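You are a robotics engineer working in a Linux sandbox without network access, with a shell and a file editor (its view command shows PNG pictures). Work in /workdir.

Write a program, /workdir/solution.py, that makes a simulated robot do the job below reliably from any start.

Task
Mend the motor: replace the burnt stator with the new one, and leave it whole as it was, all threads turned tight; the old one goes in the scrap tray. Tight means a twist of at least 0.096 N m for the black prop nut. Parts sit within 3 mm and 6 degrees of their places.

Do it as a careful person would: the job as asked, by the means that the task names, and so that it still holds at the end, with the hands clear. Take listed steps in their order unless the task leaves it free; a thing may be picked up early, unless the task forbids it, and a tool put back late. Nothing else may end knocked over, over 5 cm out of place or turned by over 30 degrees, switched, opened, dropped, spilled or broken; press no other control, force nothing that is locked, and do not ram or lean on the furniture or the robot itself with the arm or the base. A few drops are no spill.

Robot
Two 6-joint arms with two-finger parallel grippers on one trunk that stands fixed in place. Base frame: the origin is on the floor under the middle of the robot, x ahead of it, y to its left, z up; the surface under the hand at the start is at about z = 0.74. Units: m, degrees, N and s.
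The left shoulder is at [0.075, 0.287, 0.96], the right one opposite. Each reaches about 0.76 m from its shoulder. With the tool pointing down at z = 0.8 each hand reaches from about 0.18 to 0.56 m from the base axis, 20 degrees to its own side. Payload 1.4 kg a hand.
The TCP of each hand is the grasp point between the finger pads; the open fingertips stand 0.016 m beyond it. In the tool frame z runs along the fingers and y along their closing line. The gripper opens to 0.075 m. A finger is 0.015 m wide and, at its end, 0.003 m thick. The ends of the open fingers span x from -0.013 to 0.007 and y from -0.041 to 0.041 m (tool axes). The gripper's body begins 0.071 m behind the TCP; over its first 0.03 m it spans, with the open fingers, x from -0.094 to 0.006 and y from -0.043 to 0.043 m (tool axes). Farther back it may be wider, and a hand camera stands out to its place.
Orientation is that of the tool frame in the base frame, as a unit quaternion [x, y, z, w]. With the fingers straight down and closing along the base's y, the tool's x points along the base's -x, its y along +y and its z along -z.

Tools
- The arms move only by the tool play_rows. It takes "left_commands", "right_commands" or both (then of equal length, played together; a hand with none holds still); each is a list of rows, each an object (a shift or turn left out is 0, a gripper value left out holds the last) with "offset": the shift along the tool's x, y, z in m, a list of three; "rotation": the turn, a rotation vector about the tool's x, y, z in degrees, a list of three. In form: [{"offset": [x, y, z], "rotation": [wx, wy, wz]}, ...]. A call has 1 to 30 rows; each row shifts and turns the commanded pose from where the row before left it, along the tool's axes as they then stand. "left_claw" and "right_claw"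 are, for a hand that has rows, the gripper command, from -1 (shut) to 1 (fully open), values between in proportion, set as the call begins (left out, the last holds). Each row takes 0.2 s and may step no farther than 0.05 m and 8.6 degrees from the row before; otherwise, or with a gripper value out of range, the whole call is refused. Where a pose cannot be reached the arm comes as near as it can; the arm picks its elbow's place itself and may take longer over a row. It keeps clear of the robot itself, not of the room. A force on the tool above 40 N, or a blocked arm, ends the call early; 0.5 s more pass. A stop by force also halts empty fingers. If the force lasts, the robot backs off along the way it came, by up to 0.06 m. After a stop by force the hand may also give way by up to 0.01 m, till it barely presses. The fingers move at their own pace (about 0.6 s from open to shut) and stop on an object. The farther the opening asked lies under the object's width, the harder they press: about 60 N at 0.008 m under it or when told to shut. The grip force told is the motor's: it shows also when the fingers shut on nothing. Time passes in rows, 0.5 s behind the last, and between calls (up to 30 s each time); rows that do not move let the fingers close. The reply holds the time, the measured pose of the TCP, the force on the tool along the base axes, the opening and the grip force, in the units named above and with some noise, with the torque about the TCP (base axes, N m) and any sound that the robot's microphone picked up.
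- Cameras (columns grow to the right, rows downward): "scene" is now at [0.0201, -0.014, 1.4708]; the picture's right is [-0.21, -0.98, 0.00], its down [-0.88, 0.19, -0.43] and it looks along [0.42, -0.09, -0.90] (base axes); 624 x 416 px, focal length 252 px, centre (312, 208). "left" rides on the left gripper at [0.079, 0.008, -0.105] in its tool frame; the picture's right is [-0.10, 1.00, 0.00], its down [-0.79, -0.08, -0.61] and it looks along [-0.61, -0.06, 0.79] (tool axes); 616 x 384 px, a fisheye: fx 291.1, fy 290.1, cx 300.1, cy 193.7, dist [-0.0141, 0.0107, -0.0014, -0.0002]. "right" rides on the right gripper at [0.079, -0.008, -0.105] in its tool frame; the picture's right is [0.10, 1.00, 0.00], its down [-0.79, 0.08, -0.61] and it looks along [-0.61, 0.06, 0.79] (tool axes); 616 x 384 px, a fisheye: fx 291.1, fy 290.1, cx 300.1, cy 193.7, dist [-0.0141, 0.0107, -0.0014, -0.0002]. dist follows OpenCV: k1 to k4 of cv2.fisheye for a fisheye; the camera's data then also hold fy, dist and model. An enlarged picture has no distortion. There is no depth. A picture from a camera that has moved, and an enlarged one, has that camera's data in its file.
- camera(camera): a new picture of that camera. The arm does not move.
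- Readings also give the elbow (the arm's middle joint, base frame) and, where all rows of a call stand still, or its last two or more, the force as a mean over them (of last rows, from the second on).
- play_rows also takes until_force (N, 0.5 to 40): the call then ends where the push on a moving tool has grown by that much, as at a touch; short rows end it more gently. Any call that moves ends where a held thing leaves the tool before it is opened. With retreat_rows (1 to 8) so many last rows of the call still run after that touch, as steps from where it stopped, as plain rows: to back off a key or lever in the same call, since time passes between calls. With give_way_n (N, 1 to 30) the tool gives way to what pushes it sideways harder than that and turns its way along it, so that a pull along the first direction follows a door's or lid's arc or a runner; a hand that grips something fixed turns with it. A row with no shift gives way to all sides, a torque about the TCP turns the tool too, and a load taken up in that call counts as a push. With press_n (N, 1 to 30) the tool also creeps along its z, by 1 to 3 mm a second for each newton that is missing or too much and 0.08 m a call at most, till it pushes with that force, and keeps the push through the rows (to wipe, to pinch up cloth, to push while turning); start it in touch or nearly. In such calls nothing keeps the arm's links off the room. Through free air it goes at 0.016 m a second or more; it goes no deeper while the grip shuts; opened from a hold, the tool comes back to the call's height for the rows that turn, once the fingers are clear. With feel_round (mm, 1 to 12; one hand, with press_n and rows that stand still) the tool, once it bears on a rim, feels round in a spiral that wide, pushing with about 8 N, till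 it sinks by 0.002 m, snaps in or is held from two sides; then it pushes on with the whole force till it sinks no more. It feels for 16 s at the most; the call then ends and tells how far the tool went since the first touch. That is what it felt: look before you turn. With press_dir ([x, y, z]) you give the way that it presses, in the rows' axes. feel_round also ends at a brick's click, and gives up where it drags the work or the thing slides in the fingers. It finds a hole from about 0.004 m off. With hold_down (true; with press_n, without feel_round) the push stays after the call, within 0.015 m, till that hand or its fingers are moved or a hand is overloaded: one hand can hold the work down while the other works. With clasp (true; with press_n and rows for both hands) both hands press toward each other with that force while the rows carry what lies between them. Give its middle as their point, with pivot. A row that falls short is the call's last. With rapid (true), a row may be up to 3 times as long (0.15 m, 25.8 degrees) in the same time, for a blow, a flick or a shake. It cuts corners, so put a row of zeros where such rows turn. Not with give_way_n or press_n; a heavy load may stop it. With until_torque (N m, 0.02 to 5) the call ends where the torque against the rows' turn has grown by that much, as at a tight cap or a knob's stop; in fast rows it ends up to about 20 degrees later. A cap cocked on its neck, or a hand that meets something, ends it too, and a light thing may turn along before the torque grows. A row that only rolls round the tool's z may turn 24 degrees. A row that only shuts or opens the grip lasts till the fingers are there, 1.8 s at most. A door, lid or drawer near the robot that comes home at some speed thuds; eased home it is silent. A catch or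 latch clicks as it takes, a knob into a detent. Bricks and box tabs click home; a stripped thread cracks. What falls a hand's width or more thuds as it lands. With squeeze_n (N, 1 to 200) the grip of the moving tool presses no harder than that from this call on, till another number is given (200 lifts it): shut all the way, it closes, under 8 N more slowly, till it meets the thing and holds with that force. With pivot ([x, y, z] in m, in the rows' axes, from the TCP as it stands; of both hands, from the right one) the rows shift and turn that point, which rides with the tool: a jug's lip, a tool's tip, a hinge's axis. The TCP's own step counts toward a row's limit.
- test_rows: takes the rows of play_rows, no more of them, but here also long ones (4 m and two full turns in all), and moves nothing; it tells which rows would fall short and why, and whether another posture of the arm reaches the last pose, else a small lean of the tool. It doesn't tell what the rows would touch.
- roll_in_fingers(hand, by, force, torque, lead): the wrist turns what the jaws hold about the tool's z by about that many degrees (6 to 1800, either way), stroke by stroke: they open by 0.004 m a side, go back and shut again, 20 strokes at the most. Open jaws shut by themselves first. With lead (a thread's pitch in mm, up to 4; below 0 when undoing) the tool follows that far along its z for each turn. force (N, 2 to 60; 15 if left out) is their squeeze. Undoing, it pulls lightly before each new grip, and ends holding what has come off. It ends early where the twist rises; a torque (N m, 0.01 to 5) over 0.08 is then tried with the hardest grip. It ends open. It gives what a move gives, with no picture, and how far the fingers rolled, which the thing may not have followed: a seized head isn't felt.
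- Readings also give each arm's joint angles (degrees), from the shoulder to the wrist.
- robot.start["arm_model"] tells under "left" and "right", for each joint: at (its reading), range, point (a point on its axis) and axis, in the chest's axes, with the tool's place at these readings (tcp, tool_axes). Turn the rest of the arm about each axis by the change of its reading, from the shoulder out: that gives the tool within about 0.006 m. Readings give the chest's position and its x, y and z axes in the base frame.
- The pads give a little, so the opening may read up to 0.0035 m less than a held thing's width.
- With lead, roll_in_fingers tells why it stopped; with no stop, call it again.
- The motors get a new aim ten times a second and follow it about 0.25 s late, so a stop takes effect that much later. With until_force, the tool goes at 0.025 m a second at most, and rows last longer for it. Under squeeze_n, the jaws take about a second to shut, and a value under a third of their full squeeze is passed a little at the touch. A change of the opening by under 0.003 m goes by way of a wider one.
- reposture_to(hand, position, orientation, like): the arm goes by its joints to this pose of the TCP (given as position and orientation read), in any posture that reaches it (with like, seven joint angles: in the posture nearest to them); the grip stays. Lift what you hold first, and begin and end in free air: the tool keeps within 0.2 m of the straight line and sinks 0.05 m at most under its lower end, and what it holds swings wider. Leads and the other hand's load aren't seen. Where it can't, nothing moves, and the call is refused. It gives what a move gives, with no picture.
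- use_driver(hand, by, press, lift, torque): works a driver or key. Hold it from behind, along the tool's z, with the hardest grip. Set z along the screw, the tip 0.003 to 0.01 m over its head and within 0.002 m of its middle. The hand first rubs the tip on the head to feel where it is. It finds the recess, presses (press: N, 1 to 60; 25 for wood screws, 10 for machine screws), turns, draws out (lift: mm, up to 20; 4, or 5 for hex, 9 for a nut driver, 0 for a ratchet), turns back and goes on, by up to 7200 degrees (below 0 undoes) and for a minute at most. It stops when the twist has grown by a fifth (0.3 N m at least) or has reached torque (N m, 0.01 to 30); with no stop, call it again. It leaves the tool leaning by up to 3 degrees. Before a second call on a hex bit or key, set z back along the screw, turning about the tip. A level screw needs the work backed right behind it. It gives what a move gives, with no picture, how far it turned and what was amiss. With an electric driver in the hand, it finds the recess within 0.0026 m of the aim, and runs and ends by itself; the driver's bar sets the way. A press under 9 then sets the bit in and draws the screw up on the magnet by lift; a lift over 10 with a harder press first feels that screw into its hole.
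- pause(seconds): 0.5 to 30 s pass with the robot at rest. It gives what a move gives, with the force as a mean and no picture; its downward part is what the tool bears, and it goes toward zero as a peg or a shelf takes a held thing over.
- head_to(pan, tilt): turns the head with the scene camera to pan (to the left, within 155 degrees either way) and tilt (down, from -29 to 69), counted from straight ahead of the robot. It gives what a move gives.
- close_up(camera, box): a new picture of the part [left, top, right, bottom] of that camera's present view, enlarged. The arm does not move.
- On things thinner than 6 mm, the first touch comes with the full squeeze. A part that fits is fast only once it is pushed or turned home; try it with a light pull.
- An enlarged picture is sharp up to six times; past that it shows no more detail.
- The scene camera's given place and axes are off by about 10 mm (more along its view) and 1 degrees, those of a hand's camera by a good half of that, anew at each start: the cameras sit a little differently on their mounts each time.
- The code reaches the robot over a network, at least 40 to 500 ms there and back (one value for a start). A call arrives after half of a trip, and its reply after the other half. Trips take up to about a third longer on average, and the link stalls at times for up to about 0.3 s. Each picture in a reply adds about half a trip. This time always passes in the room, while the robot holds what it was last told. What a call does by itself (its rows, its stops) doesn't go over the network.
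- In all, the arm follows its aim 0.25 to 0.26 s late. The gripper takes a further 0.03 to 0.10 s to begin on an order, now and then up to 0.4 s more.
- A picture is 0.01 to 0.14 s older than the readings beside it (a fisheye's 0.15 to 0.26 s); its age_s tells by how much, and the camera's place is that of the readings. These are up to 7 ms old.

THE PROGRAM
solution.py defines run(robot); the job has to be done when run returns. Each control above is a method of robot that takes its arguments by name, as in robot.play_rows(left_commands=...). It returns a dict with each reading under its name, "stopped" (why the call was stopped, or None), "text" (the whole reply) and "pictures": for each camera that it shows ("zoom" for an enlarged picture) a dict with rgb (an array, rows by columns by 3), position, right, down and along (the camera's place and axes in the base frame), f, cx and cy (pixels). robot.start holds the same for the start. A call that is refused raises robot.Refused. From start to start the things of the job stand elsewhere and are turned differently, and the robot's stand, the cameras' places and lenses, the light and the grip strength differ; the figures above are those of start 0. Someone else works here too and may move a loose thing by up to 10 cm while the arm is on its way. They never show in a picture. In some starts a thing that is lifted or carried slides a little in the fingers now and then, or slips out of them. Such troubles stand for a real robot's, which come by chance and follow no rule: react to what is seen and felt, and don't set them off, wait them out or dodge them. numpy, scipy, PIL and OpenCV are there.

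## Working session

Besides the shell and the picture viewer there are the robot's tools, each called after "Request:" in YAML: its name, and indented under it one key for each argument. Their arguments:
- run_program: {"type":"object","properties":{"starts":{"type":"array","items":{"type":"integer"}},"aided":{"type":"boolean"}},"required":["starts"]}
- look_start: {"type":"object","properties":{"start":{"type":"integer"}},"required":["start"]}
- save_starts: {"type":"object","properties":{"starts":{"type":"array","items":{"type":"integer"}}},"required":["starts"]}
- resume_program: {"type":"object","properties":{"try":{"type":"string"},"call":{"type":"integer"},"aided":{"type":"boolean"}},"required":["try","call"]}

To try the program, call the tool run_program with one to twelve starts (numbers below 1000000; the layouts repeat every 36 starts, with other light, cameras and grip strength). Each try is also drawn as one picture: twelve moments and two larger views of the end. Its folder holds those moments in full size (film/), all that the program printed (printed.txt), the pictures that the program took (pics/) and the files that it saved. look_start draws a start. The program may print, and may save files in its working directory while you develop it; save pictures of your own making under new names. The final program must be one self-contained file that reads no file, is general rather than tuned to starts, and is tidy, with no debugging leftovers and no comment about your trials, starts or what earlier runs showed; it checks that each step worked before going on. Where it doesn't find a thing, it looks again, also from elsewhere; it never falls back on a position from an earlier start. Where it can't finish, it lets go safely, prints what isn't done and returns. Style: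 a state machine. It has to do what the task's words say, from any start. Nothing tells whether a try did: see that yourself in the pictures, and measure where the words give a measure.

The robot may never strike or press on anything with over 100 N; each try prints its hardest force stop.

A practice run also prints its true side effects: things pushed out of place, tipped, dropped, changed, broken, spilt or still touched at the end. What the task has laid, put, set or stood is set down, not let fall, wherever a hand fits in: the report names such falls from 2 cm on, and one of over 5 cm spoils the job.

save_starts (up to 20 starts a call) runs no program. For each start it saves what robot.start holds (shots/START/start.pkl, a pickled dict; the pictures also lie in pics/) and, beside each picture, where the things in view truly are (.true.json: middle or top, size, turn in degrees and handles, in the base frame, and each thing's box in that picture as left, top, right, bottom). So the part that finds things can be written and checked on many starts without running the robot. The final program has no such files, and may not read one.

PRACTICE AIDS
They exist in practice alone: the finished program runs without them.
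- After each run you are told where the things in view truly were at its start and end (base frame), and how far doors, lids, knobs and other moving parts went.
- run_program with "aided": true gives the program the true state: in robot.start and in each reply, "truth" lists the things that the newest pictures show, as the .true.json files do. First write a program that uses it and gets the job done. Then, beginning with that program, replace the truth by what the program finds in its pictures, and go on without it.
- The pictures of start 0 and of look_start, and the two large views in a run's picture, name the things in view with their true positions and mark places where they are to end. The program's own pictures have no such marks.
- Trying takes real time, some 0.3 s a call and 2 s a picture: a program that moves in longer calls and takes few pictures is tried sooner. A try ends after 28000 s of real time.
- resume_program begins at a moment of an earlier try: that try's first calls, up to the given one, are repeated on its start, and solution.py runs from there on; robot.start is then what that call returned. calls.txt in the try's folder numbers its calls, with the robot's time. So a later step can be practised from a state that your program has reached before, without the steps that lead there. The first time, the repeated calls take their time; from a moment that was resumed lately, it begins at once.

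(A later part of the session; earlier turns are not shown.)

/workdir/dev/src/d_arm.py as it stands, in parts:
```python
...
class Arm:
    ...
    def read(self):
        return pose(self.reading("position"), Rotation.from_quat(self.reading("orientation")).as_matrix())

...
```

```bash
cd /workdir/dev; cat src/e_bench*
```

```text
# ---------------------------------------------------------------- the bench, and plans for moving things on it

# To move a thing: the arm takes it with the tool at hold in the thing's frame, and brings it to goal.
Move = namedtuple("Move", "cost arm thing hold goal")
# A thing may be put on frame, turned by any of the spins and tipped by tip.
Place = namedtuple("Place", "cost frame spins tip", defaults=[0])
NO_MOVE = Move(np.inf, None, None, None, None)
LEANS = (-46, -40, -30, -20, -10, 0, 5, 10, 15, 20, 25, 30, 35, 40, 43, 46, 49, 52, 90)
TIPPING_LEANS = {0: (), 90: (-46, 52), 180: (-40, 43)}
REGRIP_COST, MOST_COST = 1.5, 30


def nearness(gaps, least, ample):
    """The cost of gaps: none where they are ample, 1 where they are least, and rising steeply under that."""
    return np.sum(np.maximum((ample - gaps) / (ample - least), 0) ** 2 + 10 * np.maximum(1 - gaps / least, 0) ** 2)


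def gaps_to(boxes, points):
    """How far each box, whose sides lie along the axes, is from the nearest of some points."""
    low, high = np.min(boxes, axis=1, keepdims=True), np.max(boxes, axis=1, keepdims=True)
    return np.linalg.norm(np.clip(points, low, high) - points, axis=2).min(axis=1, initial=1.0)


def covered(placings):
    """The table's cells under some things, each given with its frame."""
    cells = np.zeros(FIELD.shape[:2], np.uint8)
    for thing, frame in placings:
        cv2.fillConvexPoly(cells, cv2.convexHull(np.int32(cell_of(carried(frame, thing.points)).round())), 1)
    return cells


class Bench:
    """What is known of the table and the things on it."""

    def __init__(self):
        self.stand = Thing("motor stand", BASE, "blue", (130, 100, 16), period=180)
        self.stand.points = np.vstack([self.stand.points, lattice((0.04, 0.04, 0.046), True),
                                       np.linspace(0, SHAFT_TOP, 24)[:, None] * UP])
        self.tray = Thing("scrap tray", TRAY, "yellow", (96, 96, 24), period=90)
        self.tray.points = self.tray.points[np.abs(self.tray.points[:, :2]).max(axis=1) > 0.044]
        stator = dict(size=(35, 35, 15), period=30, seat=46, width=33.8, foot=0.5, gates=(116, 67.5))
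        self.burnt = Thing("burnt stator", STATOR, "black", **stator)
        self.new = Thing("new stator", STATOR, "orange", **stator)
        self.bell = Thing("bell", BELL, "grey", (42, 42, 22), period=60, seat=54, width=40.7, foot=1.5, gates=(102,))
        self.propeller = Thing("propeller", PROPELLER, "grey", (230, 25, 10), period=180, seat=76, width=20.7)
        self.collar = Thing("collar", COLLAR, "orange", (19, 19, 9), seat=86, width=17.5, foot=1.5)
        self.nut = Thing("prop nut", NUT, "black", (24, 24, 12), seat=95, width=22.7, foot=1)
        self.spinner = Thing("spinner", SPINNER, "red", (18, 18, 20), seat=108, width=16.8)
        outer = [self.bell, self.propeller, self.collar, self.nut, self.spinner]
        self.stack, self.mended = [self.burnt, *outer], [self.new, *outer]
        # Things that are easily told apart come first, so that they aren't taken for the others.
        self.things = [self.stand, self.tray, self.spinner, self.new, self.collar, self.propeller, self.bell,
                       self.burnt, self.nut]
        for part in self.stack:
            part.known = True
        self.mat = np.zeros(FIELD.shape[:2], np.uint8)
        self.walls, self.wall_gaps, self.shunned = np.zeros((0, 3)), np.ones(FIELD.shape[:2]), []

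    @property
    def known(self):
        return [thing for thing in self.things if thing.known]

    @property
    def scrapped(self):
        return self.burnt.known and self.burnt not in self.stack and self.in_tray(self.burnt.frame)

    def found(self, thing, frame):
        """Note where a thing stands now, turned no more than its looks demand; what it bears has gone along."""
        back = heading(inverse(frame) @ thing.frame)
        frame = turned(frame, back - wrapped(back, thing.period) if thing.period else back)
        borne = self.stack if thing is self.stand else [self.burnt] if thing is self.tray and self.scrapped else []
        for part in borne:
            part.frame = frame @ inverse(thing.frame) @ part.frame
        thing.frame, thing.known = frame, True

    def seat(self, part):
        return raised(self.stand.frame, part.seat)

    def standoff(self, part):
        """How far a part on the shaft stands above its seat."""
        return part.frame[2, 3] - TABLE - part.seat

    def sits_well(self, part):
        """Whether a part on the shaft is turned as it was and, unless others lie on it, is down on its seat."""
        askew = wrapped(heading(inverse(self.seat(part)) @ part.frame), part.period) if part.period else 0
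        most = THREAD_LENGTH + 0.002 if part is self.nut else 0.0016
        return abs(askew) < 4 and (part is not self.stack[-1] or self.standoff(part) < most)

    def seats(self, thing):
        """A part's seat as it was and, at a cost, the turns of it that look the same."""
        return [Place(0, self.seat(thing), [0]),
                Place(0 if thing is self.new else 1, self.seat(thing), range(0, 360, thing.period or 30))]

    def tray_places(self):
        return [Place(20 * np.linalg.norm(spot), self.tray.frame @ pose(spot + TRAY_FLOOR * UP), range(0, 360, 15))
                for spot in box((-8, 0, 8), (-8, 0, 8), (0,))]

    def spots_on(self, ground):
        """Frames near which a small part may lie in the tray or on the stand's plate."""
        spots = [TRAY_FLOOR * UP] if ground is self.tray else box((-40, 40), (-25, 25), (16,))
        return [ground.frame @ pose(spot) for spot in spots]

    def on_shaft(self, frame):
        return distance(frame, self.stand.frame) < 0.01

    def in_tray(self, frame):
        return np.abs((inverse(self.tray.frame) @ frame)[:2, 3]).max() < 0.03

    def pieces_above(self, thing):
        """The pieces of the motor above one of its things, from the top down, in that thing's frame."""
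        start = self.stack[-1].frame[2, 3] + self.stack[-1].size[2] - TABLE if self.stack else self.burnt.seat
        pieces = placed(self.stand.frame, bare_shaft(start))
        for part in itertools.takewhile(lambda part: part is not thing, reversed(self.stack)):
            pieces += placed(part.frame, unmarked(part.pieces) if part is self.propeller else part.pieces)
        return placed(inverse(thing.frame), pieces)

    # ---- the table

    def chart(self, view):
        """Note where a view from the head shows the mat, and what stands up behind it."""
        for thing in self.known:
            view.hide(thing.frame, [thing.points])
        green = np.uint8(from_above(view, view.map("mat")) > 0.9)
        green = cv2.morphologyEx(green, cv2.MORPH_OPEN, disc(0.008))
        under = cv2.dilate(covered((thing, thing.frame) for thing in self.known if thing not in self.stack), disc(0.015))
        _, labels, sizes, _ = cv2.connectedComponentsWithStats(green | under)
        self.mat = green & (labels == 1 + sizes[1:, cv2.CC_STAT_AREA].argmax())
        pale = np.uint8(from_above(view, view.map("pale")) > 0.5) & (1 - green)
        pale = cv2.morphologyEx(pale, cv2.MORPH_OPEN, disc(0.02))
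        away = unit(FIELD[..., :2] - view.camera[:2, 3])
        backed = np.all([sample(pale, cell_of(FIELD[..., :2] + depth * away)) for depth in (0, 0.015, 0.03)], axis=0)
        fronted = np.any([sample(self.mat, cell_of(FIELD[..., :2] - depth * away))
                          for depth in np.arange(0.01, 0.3, 0.01)], axis=0)
        foot = backed & fronted & (cv2.dilate(self.mat, disc(0.012)) > 0)
        self.wall_gaps = cv2.distanceTransform(np.uint8(~foot), cv2.DIST_L2, 5) * CELL
        foot = FIELD[::3, ::3][foot[::3, ::3]]
        self.walls = np.vstack([foot + height * UP for height in np.arange(0.01, 0.3, 0.04)])
        dump("chart", (view.picture, self.mat, foot))  #DEV

    def places(self, thing, arms, taken=(), count=8):
        """Places on the bare mat at which to lay a thing within the arms' reach, the way up that it lay."""
        others = [(other, other.frame) for other in self.known if other is not thing] + list(taken)
        room = cv2.distanceTransform(self.mat & (1 - covered(others)), cv2.DIST_L2, 5) * CELL
        cost = 2 * np.linalg.norm(FIELD - self.stand.frame[:3, 3], axis=2) + ramp(FIELD[..., 0], 0.29, 0.2)
        cost += ramp(self.wall_gaps, 0.15, 0.05)
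        for spot in self.shunned:
            cost += 5 * (np.linalg.norm((FIELD - spot[:3, 3])[..., :2], axis=2) < 0.05)
        for arm in arms:
            cost += (np.maximum(np.linalg.norm((FIELD - arm.shoulder[:3, 3])[..., :2], axis=2) - 0.42, 0) / 0.12) ** 2
        found, spins = [], range(0, 360, 15 if thing.is_round else 180)
        for yaw in [0] if thing.is_round else range(0, 180, 10):
            margin = cv2.erode(room, np.uint8(footprint(thing, yaw)))
            ample = 0.035 if thing.is_round else 0.02
            costs = np.where(margin > 0.006, cost + 2 * ramp(margin, ample, 0) ** 2, np.inf)
            for _ in range(count if thing.is_round else 2):
                cell = np.unravel_index(costs.argmin(), costs.shape)
                found.append(Place(costs[cell], pose(FIELD[cell], rot("z", yaw)), spins, tip_of(thing.frame)))
                costs[np.linalg.norm(FIELD - FIELD[cell], axis=2) < 0.03] = np.inf
        return found

    # ---- plans

    def efforts(self, arm, thing, place):
        """A function that tells how hard it is for an arm to have a thing at a place, from the tool's pose."""
        points = np.vstack([self.walls, TRUNK + arm.shift,
                            *(carried(other.frame, other.points) for other in self.known if other is not thing)])
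        away = np.linalg.norm(points[:, :2] - place[:2, 3], axis=1)
        points = points[(away < 0.2) & (away >= (0.025 if self.on_shaft(place) else 0))]
        lift = TABLE + SHAFT_TOP + 0.012 - place[2, 3] if self.on_shaft(place) else thing.height(place) + 0.018
        fingers = [room for one in FINGER_ROOM for room in both_fingers(one, thing.width + PLAY)]
        sight_line = np.linspace(inverse(arm.mount)[:3, 3], PAD[:3, 3], 8)[1:-1, None]
        known = {}

        def crowding(tool):
            near, corners = carried(inverse(tool), points), carried(tool, np.vstack(BODY_ROOM))
            near = near[np.all(np.abs(near[:, :2]) < (0.125, 0.09), axis=1)]
            return (nearness(gaps_to(fingers, near), 0.003, 0.012) / 2
                    + nearness(gaps_to(BODY_ROOM, near), 0.012, 0.03)
                    + nearness(corners[:, 2].min() - TABLE, 0.006, 0.02)
                    + 0.5 * (gaps_to(sight_line, near).min() < 0.014)
                    + 0.7 * sum(distance(tool, other) < 0.03 and angle(tool, other) < 20 for other in arm.shunned))

        def effort(tool):
            key = (tool * 1000).round().astype(int).tobytes()
            if key not in known:
                strain = max(arm.strain(tool), arm.strain(raised(tool, lift))) if -42 < lean_of(tool) < 50 else np.inf
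                known[key] = strain if strain == np.inf else strain + crowding(tool)
            return known[key]

        return effort

    def easiest(self, arm, thing, frame, places):
        """The easiest move by which an arm brings a thing from a frame to one of the places."""
        if arm.held is thing:
            holds = [(0, arm.hold)]
        else:
            effort = self.efforts(arm, thing, frame)
            steepest = 25 if any(map(self.on_shaft, [frame] + [place.frame for place in places])) else 90
            holds = [hold for lean in LEANS if abs(lean) <= steepest for hold in thing.holds(frame, lean)]
            holds = sorted((((lean_of(frame @ hold) / 30) ** 2 + effort(frame @ hold), hold) for hold in holds),
                           key=lambda entry: entry[0])
        best = NO_MOVE
        for place in sorted(places, key=lambda place: place.cost):
            if place.cost + holds[0][0] >= best.cost:
                break
            effort = self.efforts(arm, thing, place.frame)
            for (hold_cost, hold), spin in itertools.product(holds, place.spins):
                if place.cost + hold_cost + 0.05 >= best.cost:
                    break
                goal = turned(place.frame, spin)
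                if place.tip:
                    goal = turned(goal @ thing.lie(place.tip), -np.degrees(np.arctan2(hold[1, 2], hold[0, 2])))
                cost = place.cost + hold_cost + effort(goal @ hold)
                if cost < best.cost:
                    best = Move(cost, arm, thing, hold, goal)
        return best

    def plan_aside(self, arm, thing):
        """How to lay a part of the motor aside, leaving room for the propeller if that is still to come."""
        taken = []
        if self.propeller in self.stack and thing is not self.propeller:
            taken = [(self.propeller, self.plan_aside(arm, self.propeller).goal)]
        return self.easiest(arm, thing, thing.frame, self.places(thing, [arm], taken))

    def plan(self, thing, places, takers, givers):
        """The first move that gets a thing to one of the places, at once or by way of a place on the mat."""
        moves = [self.easiest(arm, thing, thing.frame, places) for arm in takers if arm in givers]
        for taker, giver in itertools.product(takers, givers):
            if min(move.cost for move in moves) > REGRIP_COST + 0.5:
                first = self.easiest(taker, thing, thing.frame, self.places(thing, {taker, giver}))
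                if first.arm:
                    second = self.easiest(giver, thing, first.goal, places)
                    moves.append(first._replace(cost=first.cost + REGRIP_COST + second.cost))
        return min(moves, key=lambda move: move.cost)

    def plan_righting(self, arm, thing):
        """How to tip a fallen part a quarter turn toward upright, or first to lay it where there is room for that."""
        def places(tip):
            for place in self.places(thing, [arm], count=30):
                effort = self.efforts(arm, thing, place.frame)
                for spin in place.spins:
                    frame = thing.rested(turned(place.frame, spin) @ thing.lie(tip))
                    grips = [effort(frame @ hold) for lean in TIPPING_LEANS[tip_of(frame)]
                             for hold in thing.holds(frame, lean)]
                    yield Place(place.cost + min(grips, default=0), place.frame, [spin], tip)

        tip = tip_of(thing.frame)
        # A part falls the last few degrees by itself, but the bell stays on its edge only if it is set square.
        onward = tip - (90 if thing is self.bell and tip == 180 else 82)
        tipping, shifting = (self.easiest(arm, thing, thing.frame, list(places(goal))) for goal in (onward, tip))
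        return min(tipping, shifting._replace(cost=shifting.cost + 3 * REGRIP_COST), key=lambda move: move.cost)

    def plan_strokes(self, arm):
        """The tool's pose on the nut in the middle of a stroke of the wrist."""
        nut = self.nut
        effort = self.efforts(arm, nut, nut.frame)
        sweep = [turned(nut.frame, yaw) for yaw in np.linspace(-STROKE / 2, STROKE / 2, 4)]
        return min((Move((lean / 20) ** 2 + max(effort(frame @ hold) for frame in sweep), arm, nut, hold, nut.frame)
                    for lean in range(-10, 30, 5) for hold in nut.holds(nut.frame, lean)), key=lambda move: move.cost)
```

```bash
cd /workdir/dev; sed -n 1,260p src/f_job.py
```

```text
# ---------------------------------------------------------------- the job

# The nut is run down with a light squeeze, under which the fingers slip once it is snug. It counts as
# tight from 0.096 N m, and is turned to well over that, as the joints' friction shows in the reading.
RUNNING_SQUEEZE = 30
SNUG_TORQUE, TIGHT_TORQUE, FULL_TORQUE = 0.11, 0.17, 0.26
MOST_STROKES = round(1.6 * THREAD_LENGTH / THREAD_PITCH * 360 / STROKE)
FEELING_STEPS = 0.0014 * np.array([(0, 0), (0, 0), (1, 0), (-1, 0), (0, 1), (0, -1)])
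MOST_TROUBLES = 20


class Job:
    """The state machine. Each state is a method that returns the next one, or None at the end."""

    def __init__(self, robot):
        self.robot, self.bench = robot, Bench()
        readings = dict(robot.start)
        self.arms = [Arm(robot, readings, side) for side in ("right", "left")]
        self.head = View(robot.start["pictures"]["scene"])
        self.move, self.troubles = NO_MOVE, 0
        self.tight = False

    def run(self):
        state = self.survey
        state = getattr(self, getattr(self, "dev_state", "survey"))  #DEV
        while state:
            log("STATE", state.__name__, self.move.thing and self.move.thing.name, "cpu %.0f" % time.process_time())  #DEV
            dev_keep(self, state)  #DEV
            try:
                state = state()
            except (Trouble, self.robot.Refused) as trouble:
                print(f"{state.__name__}: {trouble}")
                log("TROUBLE", trouble)  #DEV
                self.troubles += 1
                if self.troubles >= DEV_TROUBLES: return  #DEV
                state = self.recover if self.troubles < MOST_TROUBLES else self.give_up

    @property
    def main(self):
        """The arm that works on the motor."""
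        return min(self.arms, key=lambda arm: distance(arm.shoulder, self.bench.stand.frame))

    @property
    def carrier(self):
        return next((arm for arm in self.arms if arm.held), None)

    @property
    def missing(self):
        held = [arm.held for arm in self.arms]
        return [thing for thing in self.bench.things if not thing.known and thing not in held]

    # ---- looking

    def head_view(self):
        """An enlarged view of the table from the head, with the arms out of the way."""
        for arm in self.arms:
            arm.withdraw()
        corners = self.head.pixels(carried(inverse(self.head.camera), box((180, 800), (-400, 350), (1000 * TABLE,))))
        part = np.clip([corners.min(axis=0), corners.max(axis=0)], 0, self.head.size).astype(int).ravel().tolist()
        view = View(self.robot.close_up(camera="scene", box=part)["pictures"]["zoom"])
        for arm in self.arms:
            view.hide(arm.read, [np.vstack([PALM, *both_fingers(FINGER, OPENING)]), WRIST, *BODY_ROOM], 20)
        return view

    def search(self, view, things):
        """Look in a view for things whose place isn't known: on the mat, then in the tray and on the stand."""
        bench, hands = self.bench, view.hidden
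        for thing, ground in itertools.product(things, (None, bench.tray, bench.stand)):
            if thing.known or ground and not (ground.known and thing.is_round):
                continue
            view.hidden = hands.copy()
            for other in bench.known:
                if other is not ground and thing is not bench.stand:
                    view.hide(other.frame, other.bodies)
            guesses, reach = (bench.spots_on(ground), 0.03) if ground else (likely_places(view, thing), 0.012)
            frame = find(view, thing, guesses, reach, 0.4 if thing is bench.stand else 0.78)
            if frame is not None:
                bench.found(thing, frame)

    def lookout(self, arm, swing=0, lean=None):
        """A tool pose high over the table from which the hand's camera faces the stand, or turns from it."""
        way = (self.bench.stand.frame - arm.shoulder)[:2, 3]
        short = max(np.linalg.norm(way) - 0.34, 0.11)
        lean = np.degrees(np.arctan2(short + 0.08, 0.27)) - 37 if lean is None else lean
        return pose((*(self.bench.stand.frame[:2, 3] - short * unit(way)), TABLE + 0.2),
                    tool_axes(np.degrees(np.arctan2(way[1], way[0])) + swing, lean))

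    def bring_out(self, arm):
        """Make room for an arm, and at its first use learn where its fingers truly are."""
        for other in self.arms:
            if other is not arm:
                other.withdraw()
        if arm.calibrated:
            return
        for swing in np.roll((0, 30, -30), self.troubles):
            arm.travel(self.lookout(arm, swing), opening=OPENING)
            arm.green = arm.look(self.bench.stand.frame[:3, 3], 0.2).green
            if arm.find_fingers():
                self.sight(arm, 0.07)
                arm.calibrated = True
                return
        raise Trouble(f"the {arm.side} fingers don't show clearly in their camera")

    def sight(self, arm, reach=0.02):
        """Learn where the tool truly is from how the stand shows in its camera."""
        stand = self.bench.stand
        view = arm.look(carried(stand.frame, 0.05 * UP), 0.085)
        frame, share = locate_stand(view, self.bench.pieces_above(stand), stand.frame, reach)
        log("sight q%.2f" % share, "moved", ((stand.frame @ inverse(frame) @ arm.tool - arm.tool)[:3, 3] * 1000).round(1), "turn %.1f" % angle(frame, stand.frame), "twist %.1f" % angle(pose(axes=arm.twist), np.eye(4))); show(view, "sight"); dev_case(view, "sight", [stand.frame], reach, [(t.name, t.frame) for t in self.bench.stack], frame)  #DEV
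        if share < (0.72 if stand.doubts < 2 else 0.58) or angle(frame, stand.frame) > (7 if arm.calibrated else 15):
            stand.known, stand.doubts = False, stand.doubts + 1
            raise Trouble("the motor stand doesn't show where it was")
        if share >= 0.72:
            stand.doubts = 0
        arm.learn(stand.frame @ inverse(frame) @ arm.tool)
        view.camera = arm.camera
        return view

    def see(self, arm, thing, slack=FREE):
        """Bring a thing's frame up to date with the hand's camera."""
        bench = self.bench
        if thing in bench.stack:
            view = self.sight(arm)
            view.hide(thing.frame, [piece.body for piece in bench.pieces_above(thing)], 2)
            frame, _ = recognise(view, thing, thing.turns(thing.frame), 0.003, ON_SHAFT)
        else:
            view = arm.look(thing.middle(thing.frame), min(thing.size[0] * 0.7, 0.06) + 0.022)
            if thing is not bench.tray and bench.in_tray(thing.frame):
                view.peep(bench.tray.frame, TRAY_MOUTH)
            guesses = thing.turns(thing.frame) if thing.is_round else [thing.frame]
            frame, _ = recognise(view, thing, guesses, 1.5 * slack[0], slack)
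            thing.known = frame is not None
        if frame is None:
            thing.doubts += 1
            raise Trouble(f"the {thing.name} doesn't show where it was")
        thing.frame, thing.doubts = thing.rested(frame), 0
        if thing in bench.stack:
            thing.frame[:2, 3] = bench.stand.frame[:2, 3]

    def check_grip(self, arm, just_taken=False):
        """Learn how the held thing sits in the fingers, where it may have slid; True if it shows there."""
        thing = arm.held
        view = arm.look(thing.middle(arm.load), 0.04, with_load=True)
        frame, share = recognise(view, thing, [arm.load], 0.005, STANDING, 0.55)
        if frame is None or distance(frame, arm.load) > (0.0025 if just_taken else 0.0008):
            log("SLID")  #DEV
            guesses = [turned(arm.tool @ PAD, tip, "y") @ inverse(arm.hold @ PAD) for tip in (0, 12, -12, 24, -24)]
            slid, slid_share = recognise(view, thing, guesses, 0.008, SLID)
            frame = slid if slid_share > share + 0.03 else frame
        if frame is not None:
            arm.hold = inverse(frame) @ arm.tool
        log("hold", ((arm.hold @ PAD)[:3, 3] * 1000).round(1), Rotation.from_matrix(arm.hold[:3, :3] @ DOWN).as_euler("ZYX", True).round(1))  #DEV
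        return frame is not None

    def check_stack(self, arm):
        """Make sure that the parts on the shaft sit well, and that work above the propeller hasn't turned it."""
        bench = self.bench
        if bench.propeller in bench.stack[:-1]:
            self.see(arm, bench.propeller)
            log("standoff prop yaw %.1f" % heading(inverse(bench.stand.frame) @ bench.propeller.frame))  #DEV
        for part in bench.stack:
            if not bench.sits_well(part):
                raise Trouble(f"the {part.name} doesn't sit as it should")

    def check_bare(self, arm, goal):
        """Make sure that nothing lies where the held thing is to go."""
        view = arm.look(goal[:3, 3], arm.held.size[0] / 2 + 0.02)
        pixels = view.pixels(carried(inverse(view.camera) @ arm.held.ground(goal), arm.held.points * (1, 1, 0)))
        pixels = pixels[view.shows(pixels) & (sample(view.hidden, pixels) == 0)]
        log("bare", len(pixels), (sample(view.map("mat"), pixels) < 0.5).sum())  #DEV
        if (sample(view.map("mat"), pixels) < 0.5).sum() > 0.15 * len(pixels):
            raise Trouble(f"the place meant for the {arm.held.name} isn't bare")

    # ---- steps that several states share

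    def begin(self, move, thing):
        if move.cost > MOST_COST:
            raise Trouble(f"no way was found to move the {thing.name}")
        self.move = move
        log("MOVE", thing.name, move.arm.side, "cost %.2f" % move.cost, "lean %.0f" % lean_of(thing.frame @ move.hold) + (" tip %.0f>%.0f" % (tilt(thing.frame), tilt(move.goal)) if tilt(thing.frame) + tilt(move.goal) > 1 else ""), "yaws", [round(heading(turned(f @ move.hold, 180))) for f in (thing.frame, move.goal) if f is not None], "goal", move.goal[:3, 3], round(heading(move.goal)))  #DEV
        self.bring_out(move.arm)

    def reach_for(self):
        """Bring the open fingers round the thing of the present move, looking again on the way down."""
        _, arm, thing, hold, _ = self.move
        height, on_motor = thing.height(thing.frame), thing in self.bench.stack

        def clearance():
            return arm.tips - thing.ground(thing.frame)[2, 3]

        arm.travel(raised(thing.frame @ hold, height + (0.02 if on_motor else 0.035)), opening=thing.width + PLAY)
        self.see(arm, thing)
        arm.settle(raised(thing.frame @ hold, height + 0.003), 0.003, 0.004)
        if on_motor:
            arm.settle(raised(thing.frame @ hold, 0.001), 0.003, 0.004)
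        elif arm.probe(-clearance() - 0.012, 3, 0.002, clearance() - 0.005):
            log("floor %.1f" % (1000 * clearance()))  #DEV
            if clearance() > 0.007:
                raise Trouble(f"the fingers met something on their way down beside the {thing.name}")
            thing.frame = raised(thing.frame, clearance())
            arm.rise(0.003, rest=2)
        else:
            raise Trouble(f"the table wasn't felt beside the {thing.name}")
        self.see(arm, thing, STANDING)
        arm.settle(thing.frame @ hold)

    def strokes(self, way, squeeze):
        """Turn the nut off the thread if way is 1, onto it if way is -1; yields after each stroke, still gripping."""
        _, arm, nut, hold, _ = self.move
        lead = way * THREAD_PITCH * STROKE / 360
        press = 0.001 * min(way, 0)

        def grip(side):
            return turned(nut.frame, side * way * STROKE / 2) @ hold

        def swing_to(aim):
            arm.drive([aim], rest=2, wait=2 * arm.shut, opening=nut.width + PLAY, rapid=True)

        self.reach_for()
        for count in range(MOST_STROKES):
            if count % 6 == 0 or distance(arm.aim, arm.read) > 0.005:
                course = []
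                for side in (1, 0, -1):
                    swing_to(arm.as_read(grip(side)))
                    self.see(arm, nut)
                    course.insert(0, arm.as_read(grip(side)))
            else:
                swing_to(start)
            arm.settle(grip(-1), 0.0015, 0.002)
            start = raised(arm.aim, lead)
            arm.shut_on(nut, squeeze)
            climb = arm.read[2, 3] - course[0][2, 3] + press
            arm.drive([raised(arm.aim, press), raised(course[1], climb + lead / 2), raised(course[2], climb + lead)], rest=2)
            nut.frame = raised(nut.frame, lead)
            yield

    def twist_home(self, arm, nut):
        """Turn the snug nut on in small steps with the hardest grip; returns the twist at which it stood."""
        arm.let_go()
        arm.drive([swung(arm.aim, rot("z", 45))])
        arm.shut_on(nut)
        twists = []
        while len(twists) < 15 and max(twists, default=0) < FULL_TORQUE:
            arm.drive([swung(arm.aim, rot("z", -3))], rest=2)
            twists.append(arm.torque)
        arm.let_go()
        log("twists", twists)  #DEV
        return max(twists[-2:])

    def lift_off(self, arm, thing, pull, free):
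        """Pull lightly at the gripped top part of the motor, and lift it off if it comes; True if it did."""
        hold = inverse(thing.frame) @ arm.tool
        if arm.probe(0.003, pull, 0.0012, 0.002, free=free):
            return False
        self.bench.stack.pop()
        thing.frame = arm.tool @ inverse(hold)
        arm.take(thing)
        self.leave_shaft(arm)
```

```bash
cd /workdir/dev; sed -n 260,500p src/f_job.py; cat x4.py; cat p2.py; cat h.py; cat sm.sh
```

```text
        self.leave_shaft(arm)
        self.check_grip(arm, just_taken=True)
        return True

    def leave_shaft(self, arm):
        arm.rise(max(TABLE + SHAFT_TOP + 0.012 - arm.load[2, 3], 0), step=0.006, opening=0, squeeze_n=FULL_SQUEEZE)

    # ---- states

    def survey(self):
        """Look from the head whether the things are still in their places, and find those that aren't."""
        bench = self.bench
        view = self.head_view()
        for thing in bench.known:
            limit = 0.12 if thing in (bench.stand, bench.tray) else 0.7
            borne = thing in bench.stack or thing is bench.burnt and bench.scrapped
            thing.known = borne or coloured(view, thing, thing.frame, "mat", 0.5) < limit
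        log("mat shares", {t.name[:5]: round(float(coloured(view, t, t.frame, "mat", 0.5)), 2) for t in bench.things if t not in bench.stack})  #DEV
        self.search(view, [thing for thing in self.missing if thing.doubts % 3 < 2])
        if not bench.stand.known:
            self.robot.head_to(pan=(20, -35, -10)[self.troubles % 3], tilt=62)
            self.head = View(self.robot.camera(camera="scene")["pictures"]["scene"])
            raise Trouble("the motor stand wasn't found")
        bench.chart(view)
        return self.look_around if self.missing else self.choose

    def look_around(self):
        """Look with the hands' cameras for what is still missing."""
        for arm in [self.carrier] if self.carrier else sorted(self.arms, key=lambda arm: arm is not self.main):
            self.bring_out(arm)
            for swing, lean in ((0, -15), (50, 5), (0, 15), (-50, 5)):
                arm.travel(self.lookout(arm, swing, lean), opening=0)
                self.search(arm.look(carried(arm.camera, UP), 1), self.missing)
                if not self.missing:
                    return self.set_aside if arm.held else self.choose
        if self.carrier:
            return self.set_aside
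        raise Trouble(f"the {self.missing[0].name} wasn't found")

    def choose(self):
        """Plan the next move from how the things now stand."""
        bench, main = self.bench, self.main
        self.bring_out(main)
        top = bench.stack[-1] if bench.stack else None
        stripping = bench.burnt in bench.stack or not all(map(bench.sits_well, bench.stack))
        if top is bench.nut and (stripping or not self.tight):
            self.tight = False
            self.begin(bench.plan_strokes(main), top)
            return self.loosen if stripping else self.tighten
        if stripping and top is not bench.burnt:
            thing, move = top, bench.plan_aside(main, top)
        elif not bench.scrapped:
            thing = bench.burnt
            move = bench.plan(thing, bench.tray_places(), [main] if stripping else self.arms, self.arms)
        elif bench.stack != bench.mended:
            thing = bench.mended[len(bench.stack)]
            move = bench.plan(thing, bench.seats(thing), self.arms, [main])
        else:
            return self.check
        ready = move.arm and move.arm.calibrated
        self.begin(move, thing)
        return self.pick_up if ready else self.choose

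    def pick_up(self):
        """Take a thing off the shaft or off the table."""
        _, arm, thing, _, goal = self.move
        self.reach_for()
        free = arm.push
        arm.shut_on(thing)
        if thing not in self.bench.stack:
            arm.take(thing)
            arm.rise(0.025, step=0.01)
            self.check_grip(arm, just_taken=True)
        elif not self.lift_off(arm, thing, 9 if thing is self.bench.spinner else 6.5, free):
            raise Trouble(f"the {thing.name} doesn't come off")
        return self.put_on if self.bench.on_shaft(goal) else self.lay_down

    def set_aside(self):
        """Choose a place on the mat for the held thing."""
        arm = self.carrier
        self.begin(self.bench.plan_aside(arm, arm.held), arm.held)
        return self.lay_down

    def lay_down(self):
        """Set the held thing down on the mat or in the tray."""
        _, arm, thing, _, goal = self.move
        tray = self.bench.tray
        arm.travel(raised(goal, 0.07) @ arm.hold)
        if tray.known and self.bench.in_tray(goal):
            within = inverse(tray.frame) @ goal
            self.see(arm, tray)
            goal = tray.frame @ within
        else:
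            self.check_bare(arm, goal)
        sure = self.check_grip(arm)
        arm.drive([arm.as_read(raised(goal, 0.03) @ arm.hold)], step=0.015)
        if not arm.probe(-0.05, 3, 0.002, 0.023 if sure else 0):
            raise Trouble(f"nothing was felt under the {thing.name}")
        log("floor %.1f" % (1000 * (arm.load - goal)[2, 3]))  #DEV
        arm.let_go()
        arm.rise(thing.height(thing.frame) + 0.015, step=0.01)
        self.see(arm, thing)
        return self.survey

    def put_on(self):
        """Thread the held part onto the shaft and seat it."""
        _, arm, part, _, seat = self.move
        bench = self.bench
        arm.travel(raised(seat, SHAFT_TOP + 0.014 - part.seat) @ arm.hold)
        for gate in part.gates:
            for step in FEELING_STEPS:
                entry = pose(levelled(arm.tool)[:3, :2] @ step) @ raised(seat, gate - part.seat)
                self.sight(arm)
                arm.settle(raised(entry, 0.008) @ arm.hold, 0.002, 0.003)
                if not self.check_grip(arm):
                    raise Trouble(f"the {part.name} doesn't sit in the fingers as it was taken")
                self.sight(arm)
                arm.settle(raised(entry, 0.003) @ arm.hold, 0.0006, 0.002)
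                dev_truth()  #DEV
                if not arm.probe((entry - arm.load)[2, 3] - 0.0035, 3, 0.0012, over=entry @ arm.hold):
                    break
                log("MISS")  #DEV
                arm.rise(0.011, step=0.005)
            else:
                raise Trouble(f"the {part.name} doesn't go onto the shaft")
        rest = raised(seat, THREAD_LENGTH if part is bench.nut else 0)
        way = (arm.load - rest)[2, 3]
        arm.snapped = False
        arm.probe(-way - 0.006, 12 if part is bench.spinner else 4, lead=way - 0.002)
        log("seat %.1f" % (1000 * (arm.load - rest)[2, 3]))  #DEV
        if (arm.load - rest)[2, 3] > 0.004:
            raise Trouble(f"the {part.name} stopped {(arm.load - rest)[2, 3] * 1000:.1f} mm above its seat")
        if part is bench.spinner and not arm.snapped:
            raise Trouble("the spinner wasn't heard to snap on")
        arm.let_go()
        part.frame = rest
        bench.stack.append(part)
        arm.rise(part.size[2] + 0.015, step=0.01)
        self.see(arm, part)
        log("standoff %.1f" % (1000 * bench.standoff(part)), "yaw %.1f" % heading(inverse(bench.seat(part)) @ part.frame))  #DEV
        self.check_stack(arm)
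        return self.survey

    def loosen(self):
        """Turn the nut off its thread, and keep hold of it once a light pull lifts it."""
        _, arm, nut, _, _ = self.move
        free = arm.push
        for _ in self.strokes(1, FULL_SQUEEZE):
            if self.bench.standoff(nut) > THREAD_LENGTH - 0.0001 and self.lift_off(arm, nut, 5, free):
                return self.set_aside
        raise Trouble("the nut doesn't come off its thread")

    def tighten(self):
        """Run the nut down till it is snug, twist it home, and see that it stands on its seat."""
        _, arm, nut, _, _ = self.move
        for _ in self.strokes(-1, RUNNING_SQUEEZE):
            if arm.torque > SNUG_TORQUE and self.twist_home(arm, nut) > TIGHT_TORQUE:
                self.see(arm, nut)
                if self.bench.standoff(nut) > 0.001:
                    raise Trouble(f"the nut binds {self.bench.standoff(nut) * 1000:.1f} mm above its seat")
                self.tight = True
                arm.rise(nut.size[2] + 0.015, step=0.01)
                self.check_stack(arm)
                return self.survey
        raise Trouble("the nut doesn't get tight")

    def check(self):
        """Look the finished work over: the whole motor from the hand, the scrap tray from the head."""
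        bench, arm = self.bench, self.main
        arm.travel(self.lookout(arm), opening=OPENING)
        self.see(arm, bench.spinner)
        self.check_stack(arm)
        frame, _ = recognise(self.head_view(), bench.burnt, bench.burnt.turns(bench.burnt.frame), 0.02, FREE, 0.5)
        if frame is None:
            bench.burnt.known = False
            raise Trouble("the burnt stator doesn't show in the scrap tray")
        print("The motor is mended, and the burnt stator lies in the scrap tray.")

    def recover(self):
        """After a trouble, get the hand free of the work and look again."""
        bench, arm, thing = self.bench, self.carrier, self.move.thing
        if self.move.arm:
            self.move.arm.shunned.append(self.move.arm.tool)
        if arm:
            if bench.on_shaft(arm.load):
                self.leave_shaft(arm)
            else:
                bench.shunned.append(self.move.goal)
            return self.look_around if self.missing else self.set_aside
        for arm in self.arms:
            if arm.shut:
                arm.let_go()
        if bench.stand.known and thing in self.missing and bench.on_shaft(thing.frame) and not thing.doubts:
            return self.look_at_shaft
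        return self.survey

    def look_at_shaft(self):
        """See whether a part that was lost over the shaft has come to rest on it."""
        bench, (_, arm, part, _, _) = self.bench, self.move
        part.frame = raised(bench.seat(part), THREAD_LENGTH if part is bench.nut else 0)
        arm.travel(self.lookout(arm), opening=OPENING)
        bench.stack.append(part)
        try:
            self.see(arm, part)
        except Trouble:
            bench.stack.pop()
            raise
        part.known = True
        return self.survey

    def give_up(self):
        """Set down what is held, draw the hands back, and tell what isn't done."""
        bench, arm = self.bench, self.carrier
        if arm:
            with contextlib.suppress(Trouble, self.robot.Refused):
                if bench.on_shaft(arm.load):
                    self.leave_shaft(arm)
                self.set_aside()
                arm.travel(raised(self.move.goal, 0.03) @ arm.hold)
            with contextlib.suppress(Trouble, self.robot.Refused):
                arm.probe(TABLE - 0.02 - arm.tips, 3, 0.002)
        for arm in self.arms:
            with contextlib.suppress(Trouble, self.robot.Refused):
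                if arm.shut:
                    arm.let_go()
                arm.withdraw()
        for part in bench.mended:
            if part not in bench.stack:
                print(f"Not done: the {part.name} is not on the motor.")
        if bench.nut in bench.stack and bench.burnt not in bench.stack and not self.tight:
            print("Not done: the prop nut is not tight.")
        if not bench.scrapped:
            print("Not done: the burnt stator is not in the scrap tray.")
        print("The job was given up before its last check was passed.")


def run(robot):
    robot = Spy(robot)  #DEV
    if robot.start["t"] > 0: return dev_resume(robot)  #DEV
    Job(robot).run()
DEV_TROUBLES=12
class XJob(Job):
    todo=None
    def see(self,arm,thing,slack=FREE):
        try: Job.see(self,arm,thing,slack)
        except Trouble:
            if not tip_of(thing.frame): raise
            log("XX not seen"); thing.known=True
    def survey(self):
        if self.todo is None: return Job.survey(self)
        arm,t=self.main,self.move.thing
        g=t.ground(t.frame); way=(g-arm.shoulder)[:2,3]; y0=np.degrees(np.arctan2(way[1],way[0]))
        for dy,lean in ((-60,0),(0,0),(50,15)):
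            tool=pose(g[:3,3]+(t.height(t.frame)+0.045)*UP,tool_axes(y0+dy,lean))
            if arm.strain(tool)<5 and carried(tool,np.vstack(BODY_ROOM))[:,0].min()-arm.shift[0]>0.175:
                arm.travel(tool,opening=OPENING); v=arm.look(t.middle(t.frame),0.04); dev_case(v,"lie "+t.name,[t.frame],0,dict(_SPY[0].truth),t.frame); show(v,"lie_%s_%d"%(t.name,tip_of(t.frame)))
        v=self.head_view(); dev_case(v,"head "+t.name,[t.frame],0,dict(_SPY[0].truth),[(o.name,o.frame) for o in self.bench.known])
        return self.choose
    def choose(self):
        b,arm=self.bench,self.main
        if b.bell in b.stack: return Job.choose(self)
        if self.todo is None:
            self.todo=[(t,k) for t in (b.nut,b.new,b.bell) for k in (180,0)]+[(b.spinner,90),(b.spinner,0),(b.collar,90),(b.collar,0)]
        if not self.todo:
            t=b.propeller
            e=b.efforts(arm,t,t.frame); h=min(t.holds(t.frame,-40),key=lambda h:e(t.frame@h))
            if e(t.frame@h)>8: return None
            self.move=Move(0,arm,t,h,t.frame); self.pick_up()
            arm.drive([raised(arm.aim,0.06),pose((0.40,-0.15,1.0),tool_axes(70,-20))]); 
            for lean in (40,60,80):
                arm.drive([pose((0.40,-0.1,1.05),tool_axes(90,lean))]); p=self.head.pixels(carried(inverse(self.head.camera),arm.tool[:3,3])).astype(int)
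                show(View(self.robot.close_up(camera="scene",box=[int(p[0]-70),int(max(p[1]-70,0)),int(p[0]+70),int(p[1]+70)])["pictures"]["zoom"]),"under")
            return None
        t,k=self.todo[0]; self.n=getattr(self,'n',0)+1
        if tip_of(t.frame)==k or self.n>4: self.todo.pop(0); self.n=0; return self.choose
        if k:
            f=t.lie(180); t.frame=t.frame@f; m=b.plan_righting(arm,t); t.frame=t.frame@f
            if m.arm: m=m._replace(hold=f@m.hold,goal=m.goal@f)
        else: m=b.plan_righting(arm,t)
        self.move=self.move._replace(thing=t)
        self.begin(m,t)
        return self.pick_up
    def recover(self):
        if self.todo is None or self.carrier: return Job.recover(self)
        self.todo=[x for x in self.todo if x[0] is not self.move.thing]
        self.move.thing.known=True
        return Job.recover(self)
def run(robot):
    XJob(Spy(robot)).run()
def dev_keep(job,state): pass
from h import *
import time
from multiprocessing import Pool
cv2.setNumThreads(1)
CH={int(f.split('start')[1].split('/')[0])%36:f for f in sorted(glob.glob('/workdir/runs/*/dbg/003_chart.pkl'))}
FLIP=os.environ.get('FLIP')
class R:
    Refused=KeyError
def one(k):
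    r=R(); r.start=pickle.load(open('/workdir/shots/%d/start.pkl'%k,'rb')); job=Job(r); b=job.bench
    r.start['pictures']['scene']=pickle.load(open(CH[k],'rb'))[0]
    job.search(View(r.start['pictures']['scene']),job.missing); miss=[t.name for t in job.missing]
    j=json.load(open(glob.glob('/workdir/shots/%d/pics/*scene.true.json'%k)[0])); T={t['name']:t for t in (j if isinstance(j,list) else j['things'])}
    for f in glob.glob('/workdir/shots/%d/pics/*t.true.json'%k):
        j=json.load(open(f))
        for t in (j if isinstance(j,list) else j['things']): T.setdefault(t['name'],t)
    for th,n in ((b.stand,'motor test stand'),(b.tray,'scrap tray'),(b.new,'stator')):
        t=T.get(n,dict(centre=[.369,.311],yaw=0)); th.known or b.found(th,pose((*t['centre'][:2],TABLE),rot('z',t['yaw'])))
    def chart():
        v=View(r.start['pictures']['scene']); b.chart(v); return v
    v=chart(); im=np.ascontiguousarray(r.start['pictures']['scene']['rgb']).copy()
    for q in v.pixels(carried(inverse(v.camera),b.walls[b.walls[:,2]<TABLE+.02])): cv2.circle(im,tuple(q.round().astype(int)),1,(255,0,0),-1)
    job.bring_out=lambda arm:None
    for a in job.arms: a.calibrated=True; a.aim=pose(REST_PLACES[a.side],tool_axes(-20))
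    bad=[]
    def go(arm,tool,tag):
        aims=arm.way_up(arm.aim)[1:]+(arm.way_up(tool)[::-1] if tool is not None else [pose(REST_PLACES[arm.side],tool_axes(-20))])
        def play(ws,**k):
            for w in ws:
                _,m,s=arm.posture(w); st=np.linalg.norm((w-arm.aim)[:3,3]); an=angle(w,arm.aim); arm.aim=w
                if m<0 or s<0 or st>.049 or an>8.45: bad.append('%s:m%.0f,s%.0f,st%.0f,%.1f'%(tag,m,1000*s,1000*st,an))
        arm.play=play; arm.drive(aims)
    o=[]; t0=time.time()
    for _ in range(22):
        if FLIP and b.stack==[b.burnt]:
            for t in (b.nut,b.bell,b.new):
                t.frame=t.frame@t.lie(180); o.append('|'+t.name[:3])
                for _ in range(5):
                    if not tip_of(t.frame): break
                    m=b.plan_righting(job.main,t)
                    if not m.arm: o.append('none'); break
                    o.append('%.1f/%.0f>%.0f'%(m.cost,lean_of(t.frame@m.hold),tilt(m.goal)))
                    go(m.arm,raised(t.frame@m.hold,t.height(t.frame)+.035),'a'); go(m.arm,t.frame@m.hold,'a'); go(m.arm,raised(m.goal,.07)@m.hold,'b'); go(m.arm,None,'w'); t.frame=t.rested(m.goal)
            break
        try: st=job.choose().__name__
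        except Trouble as e: o.append(str(e)); break
        if st=='check': break
        m=job.move
        def note(m): o.append('%s%s%.1f/%d'%(m.thing.name[:2] if m.thing is not b.nut else 'nu',m.arm.side[0].upper(),m.cost,round(-Rotation.from_matrix(m.hold[:3,:3]@DOWN).as_euler('ZYX',True)[1])))
        if m.cost>1.2: note(m)
        go(m.arm,m.thing.frame@m.hold,m.thing.name[:2])
        if st=='tighten': job.tight=True; continue
        if st=='loosen':
            b.stack.pop(); m.arm.held=b.nut; m.arm.hold=m.hold; b.nut.known=False; job.set_aside(); m=job.move; m.arm.held=None
            if m.cost>1.2: note(m)
        elif m.thing in b.stack: b.stack.pop()
        go(m.arm,m.goal@m.hold,m.thing.name[:2]); go(m.arm,None,'w')
        m.thing.frame=m.goal; m.thing.known=True
        if b.on_shaft(m.goal): b.stack.append(m.thing)
        else: cv2.polylines(im,[cv2.convexHull(v.pixels(carried(inverse(v.camera)@m.goal,m.thing.points)).round().astype(np.int32))],True,(0,255,255),1)
        chart()
    return '%d %.0fs %s %s'%(k,time.time()-t0,' '.join(o),(bad[:3]+miss) or ''),crop(im,v,b.stand.frame[:3,3],.36,300)
if __name__=='__main__':
    res=Pool(2).map(one,[int(a) for a in sys.argv[1:]] or sorted(CH))
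    for s,_ in res: print(s)
    tile([i for _,i in res],6)
"""offline harness: rebuild the views of a run"""
import sys,os,re,glob,json,pickle,cv2,numpy as np
os.makedirs('/tmp/w',exist_ok=True); os.chdir('/tmp/w')
sys.path.insert(0,'/workdir'); sys.path.insert(0,'/workdir/dev')
import solution as S
from solution import *
from u import tile
def pics(run):
    d='/workdir/runs/'+run
    calls=[int(l.split()[0]) for l in open(d+'/calls.txt') if 'close_up' in l]
    fs=sorted(glob.glob(d+'/pics/*_zoom.png'),key=lambda f:int(os.path.basename(f).split('_')[0]))
    assert len(fs)==len(calls),(len(fs),len(calls))
    return dict(zip(calls,fs))
def picture(f):
    p=json.load(open(f[:-4]+'.json')); p['rgb']=cv2.imread(f)[...,::-1]; return p
def job_at(run,n):
    fs=[f for f in sorted(glob.glob('/workdir/runs/%s/st/*.pkl'%run))]
    f=min(fs,key=lambda f:abs(int(f[-8:-4])-n)+(999 if f[-8:-4]=='0000' else 0))
    return S.dev_load(f,None)
def old_view(run,n):
    L=open('/workdir/runs/%s/log.txt'%run).read().split('\n')
    last=[l for l in L if re.match(r' \.(\d+) ',l) and int(l.split()[0][1:])<n][-1]
    job=job_at(run,n); arm=job.arms[0 if last.split()[1]=='r' else 1]
    w=float(re.search(r' w ([\d.]+)',last).group(1))/1000
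    p=picture(pics(run)[n]); j0=job_at(run,-999) ; j0=S.dev_load('/workdir/runs/%s/st/0000.pkl'%run,None)
    read=camera_pose(p)@j0.arms[job.arms.index(arm)].mount
    tool=pose(read[:3,3]+arm.shift,arm.twist@read[:3,:3])
    v=View(p,arm.green); v.camera=tool@inverse(arm.mount)
    halves = (np.vstack([FINGER[1:6], FINGER[5] * (1, 0, 1)]), np.vstack([FINGER[[0, 1, 5, 6]], FINGER_ROOT]))
    v.hide(tool, [PALM, *(body for half in halves for body in both_fingers(half, w))])
    v.tool=tool; v.w=w
    return v,job
def old_cases(run,name):
    out={}
    for l in open('/workdir/runs/%s/log.txt'%run):
        m=re.match(r'\[(\d+)\] recognise %s q\S+ c\S+ \[(.*?)\] d \[(.*?)\] yaw (\S+)'%name,l)
        if m and int(m.group(1))>5: out.setdefault(int(m.group(1)),pose((np.fromstring(m.group(2),sep=' '))/1000,rot('z',float(m.group(4)))))
    return out
def drawn(view,text=''):
    im=np.ascontiguousarray((255*(view.rgb/255)**0.6).astype('u1'))
    uv,e,met=view.last[:3]
    for q,m in zip(uv,met): cv2.circle(im,tuple(np.round(np.clip(q,-999,1999)*16).astype(int)),12,(0,255,0) if m else (255,0,255),-1,cv2.LINE_AA,4)
    cv2.putText(im,text,(4,16),0,.55,(255,255,0),1); return im
def crop(im,view,frame,r,size=450):
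    p=carried(inverse(view.camera),frame); c=view.pixels(p); h=r*view.f/p[2]
    M=np.array([[size/2/h,0,size/2-c[0]*size/2/h],[0,size/2/h,size/2-c[1]*size/2/h]]); return cv2.warpAffine(im,M,(size,size),flags=cv2.INTER_CUBIC)
def new_cases(run,name=None):
    P=pics(run); f=open('/workdir/runs/%s/cases.pkl'%run,'rb')
    while True:
        try: n,nm,cam,green,hid,guesses,reach,slack,frame=pickle.load(f)
        except EOFError: return
        if name and nm!=name: continue
        def mk(n=n,cam=cam,green=green,hid=hid):
            v=View(picture(P[n]),green); v.camera=cam; v.hidden=cv2.imdecode(hid,0); return v
        yield n,nm,mk,guesses,reach,slack,frame
def bench_for(stand_frame,stack):
    b=Bench(); T={t.name:t for t in b.things}; b.stand.frame=stand_frame; b.stack=[]
    for nm,fr in stack: T[nm].frame=fr; b.stack.append(T[nm])
    return b
# brief summary of a run's log
for r in "$@"; do echo "== $r"; grep -E "MOVE|TROUBLE|MISS|SLID|twists|standoff|floor|seat " /workdir/runs/$r/log.txt | sed -E 's/ goal .*//; s/ cost / c/; s/ lean / L/; s/ yaws //; s/stopped in row.*passed its limit/force/; s/\(the readings.*//' | awk '/MOVE|TROUBLE/{printf "\n%s;",$0;next}{$1="";printf "%s;",$0}'; echo; done
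```

```bash
cd /workdir/dev; cat > final.sh <<'E'
cd /workdir/dev; cat src/a_geom.py src/b_model.py src/c_vision.py src/d_arm.py src/e_bench.py src/f_job.py | grep -v '#DEV' > ../solution.py
python3 -c "import ast;ast.parse(open('/workdir/solution.py').read())"
grep -nE '\blog\(|dev_|show\(|dump\(|DEV|Spy|pickle|open\(' ../solution.py
wc ../solution.py
E
sh final.sh; python3 -m pyflakes ../solution.py 2>&1 | head; awk 'length>120' ../solution.py | wc -l; ls /workdir/runs | tail -3
```

```text
327:                "any": lambda: np.log(self.colours + 0.1) @ (1.2 * np.eye(3) - 0.2),
 1602  9383 78674 ../solution.py
python3.13: No module named pyflakes
4
030_start77
030_start83
030_start85
```

Request:
run_program:
  starts: [53,54]

```text
start 53: the program ran to its end; ended at 1246 s after 738 calls; force stops 0; side effects: none; picture: runs/031_start53/film.png
truly, at the start (base frame, m): motor test stand middle [0.537, -0.213, 0.798], turned 174.0 degrees; stator middle [0.408, -0.154, 0.748], turned 39.0 degrees; motor bell middle [0.537, -0.213, 0.805], turned 174.0 degrees; long propeller middle [0.537, -0.213, 0.821], turned -96.0 degrees; orange collar middle [0.537, -0.213, 0.83], turned 174.0 degrees; black prop nut middle [0.537, -0.213, 0.841], turned 174.0 degrees; red spinner middle [0.537, -0.213, 0.858], turned 174.0 degrees; burnt stator middle [0.537, -0.213, 0.794], turned 174.0 degrees; scrap top [0.608, -0.055, 0.744], turned -54.0 degrees; red motor arm middle [0.446, -0.505, 0.76], turned -45.0 degrees; silver motor arm middle [0.402, -0.549, 0.76], turned -45.0 degrees; silver motor arm middle [0.358, -0.593, 0.76], turned -45.0 degrees; scrap tray middle [0.608, -0.055, 0.752], turned -54.0 degrees; red motor arm middle [0.314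, -0.637, 0.76], turned -45.0 degrees
truly, at the end (base frame, m): motor test stand middle [0.537, -0.213, 0.798], turned 174.0 degrees; stator middle [0.537, -0.213, 0.794], turned 24.0 degrees; motor bell middle [0.538, -0.213, 0.805], turned 174.0 degrees; long propeller middle [0.537, -0.213, 0.821], turned -96.0 degrees; orange collar middle [0.538, -0.213, 0.83], turned 174.0 degrees; black prop nut middle [0.537, -0.213, 0.841], turned -111.0 degrees; red spinner middle [0.537, -0.213, 0.858], turned -177.0 degrees; burnt stator middle [0.606, -0.055, 0.752], turned 126.0 degrees; scrap top [0.608, -0.055, 0.744], turned -55.0 degrees; silver motor arm middle [0.402, -0.549, 0.76], turned -45.0 degrees; silver motor arm middle [0.358, -0.593, 0.76], turned -45.0 degrees; red motor arm middle [0.446, -0.505, 0.76], turned -45.0 degrees; red motor arm middle [0.314, -0.637, 0.76], turned -45.0 degrees
pick_up: the spinner doesn't show where it was
The motor is mended, and the burnt stator lies in the scrap tray.

start 54: the program ran to its end; ended at 1249 s after 700 calls; force stops 0; side effects: none; picture: runs/031_start54/film.png
truly, at the start (base frame, m): motor test stand middle [0.411, -0.035, 0.798], turned 169.0 degrees; stator middle [0.246, -0.109, 0.748], turned 23.0 degrees; motor bell middle [0.411, -0.035, 0.805], turned 169.0 degrees; long propeller middle [0.411, -0.035, 0.821], turned -101.0 degrees; orange collar middle [0.411, -0.035, 0.83], turned 169.0 degrees; black prop nut middle [0.411, -0.035, 0.841], turned 169.0 degrees; red spinner middle [0.411, -0.035, 0.858], turned 169.0 degrees; burnt stator middle [0.411, -0.035, 0.794], turned 169.0 degrees; scrap top [0.518, 0.125, 0.744], turned -135.0 degrees;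 motor leaflet middle [0.559, -0.243, 0.873], turned -129.0 degrees; scrap tray middle [0.518, 0.125, 0.752], turned -135.0 degrees; red motor arm middle [0.304, -0.434, 0.76], turned -45.0 degrees
truly, at the end (base frame, m): motor test stand middle [0.411, -0.035, 0.798], turned 168.0 degrees; stator middle [0.411, -0.035, 0.794], turned 18.0 degrees; motor bell middle [0.411, -0.036, 0.805], turned 169.0 degrees; long propeller middle [0.411, -0.035, 0.821], turned -101.0 degrees; orange collar middle [0.41, -0.035, 0.83], turned 169.0 degrees; black prop nut middle [0.411, -0.035, 0.841], turned -143.0 degrees; red spinner middle [0.411, -0.035, 0.858], turned 169.0 degrees; burnt stator middle [0.518, 0.125, 0.752], turned -106.0 degrees; scrap top [0.518, 0.125, 0.744], turned -135.0 degrees; silver motor arm middle [0.261, -0.478, 0.76], turned -45.0 degrees; red motor arm middle [0.304, -0.434, 0.76], turned -45.0 degrees; silver motor arm middle [0.217, -0.522, 0.76], turned -45.0 degrees; red motor arm middle [0.173, -0.566, 0.76], turned -45.0 degrees; blue flight controller middle [0.403, -0.542, 0.744], turned -135.0 degrees; green canopy middle [0.354, -0.605, 0.75], turned -135.0 degrees; green power board middle [0.294, -0.665, 0.748], turned -135.0 degrees
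The motor is mended, and the burnt stator lies in the scrap tray.
```

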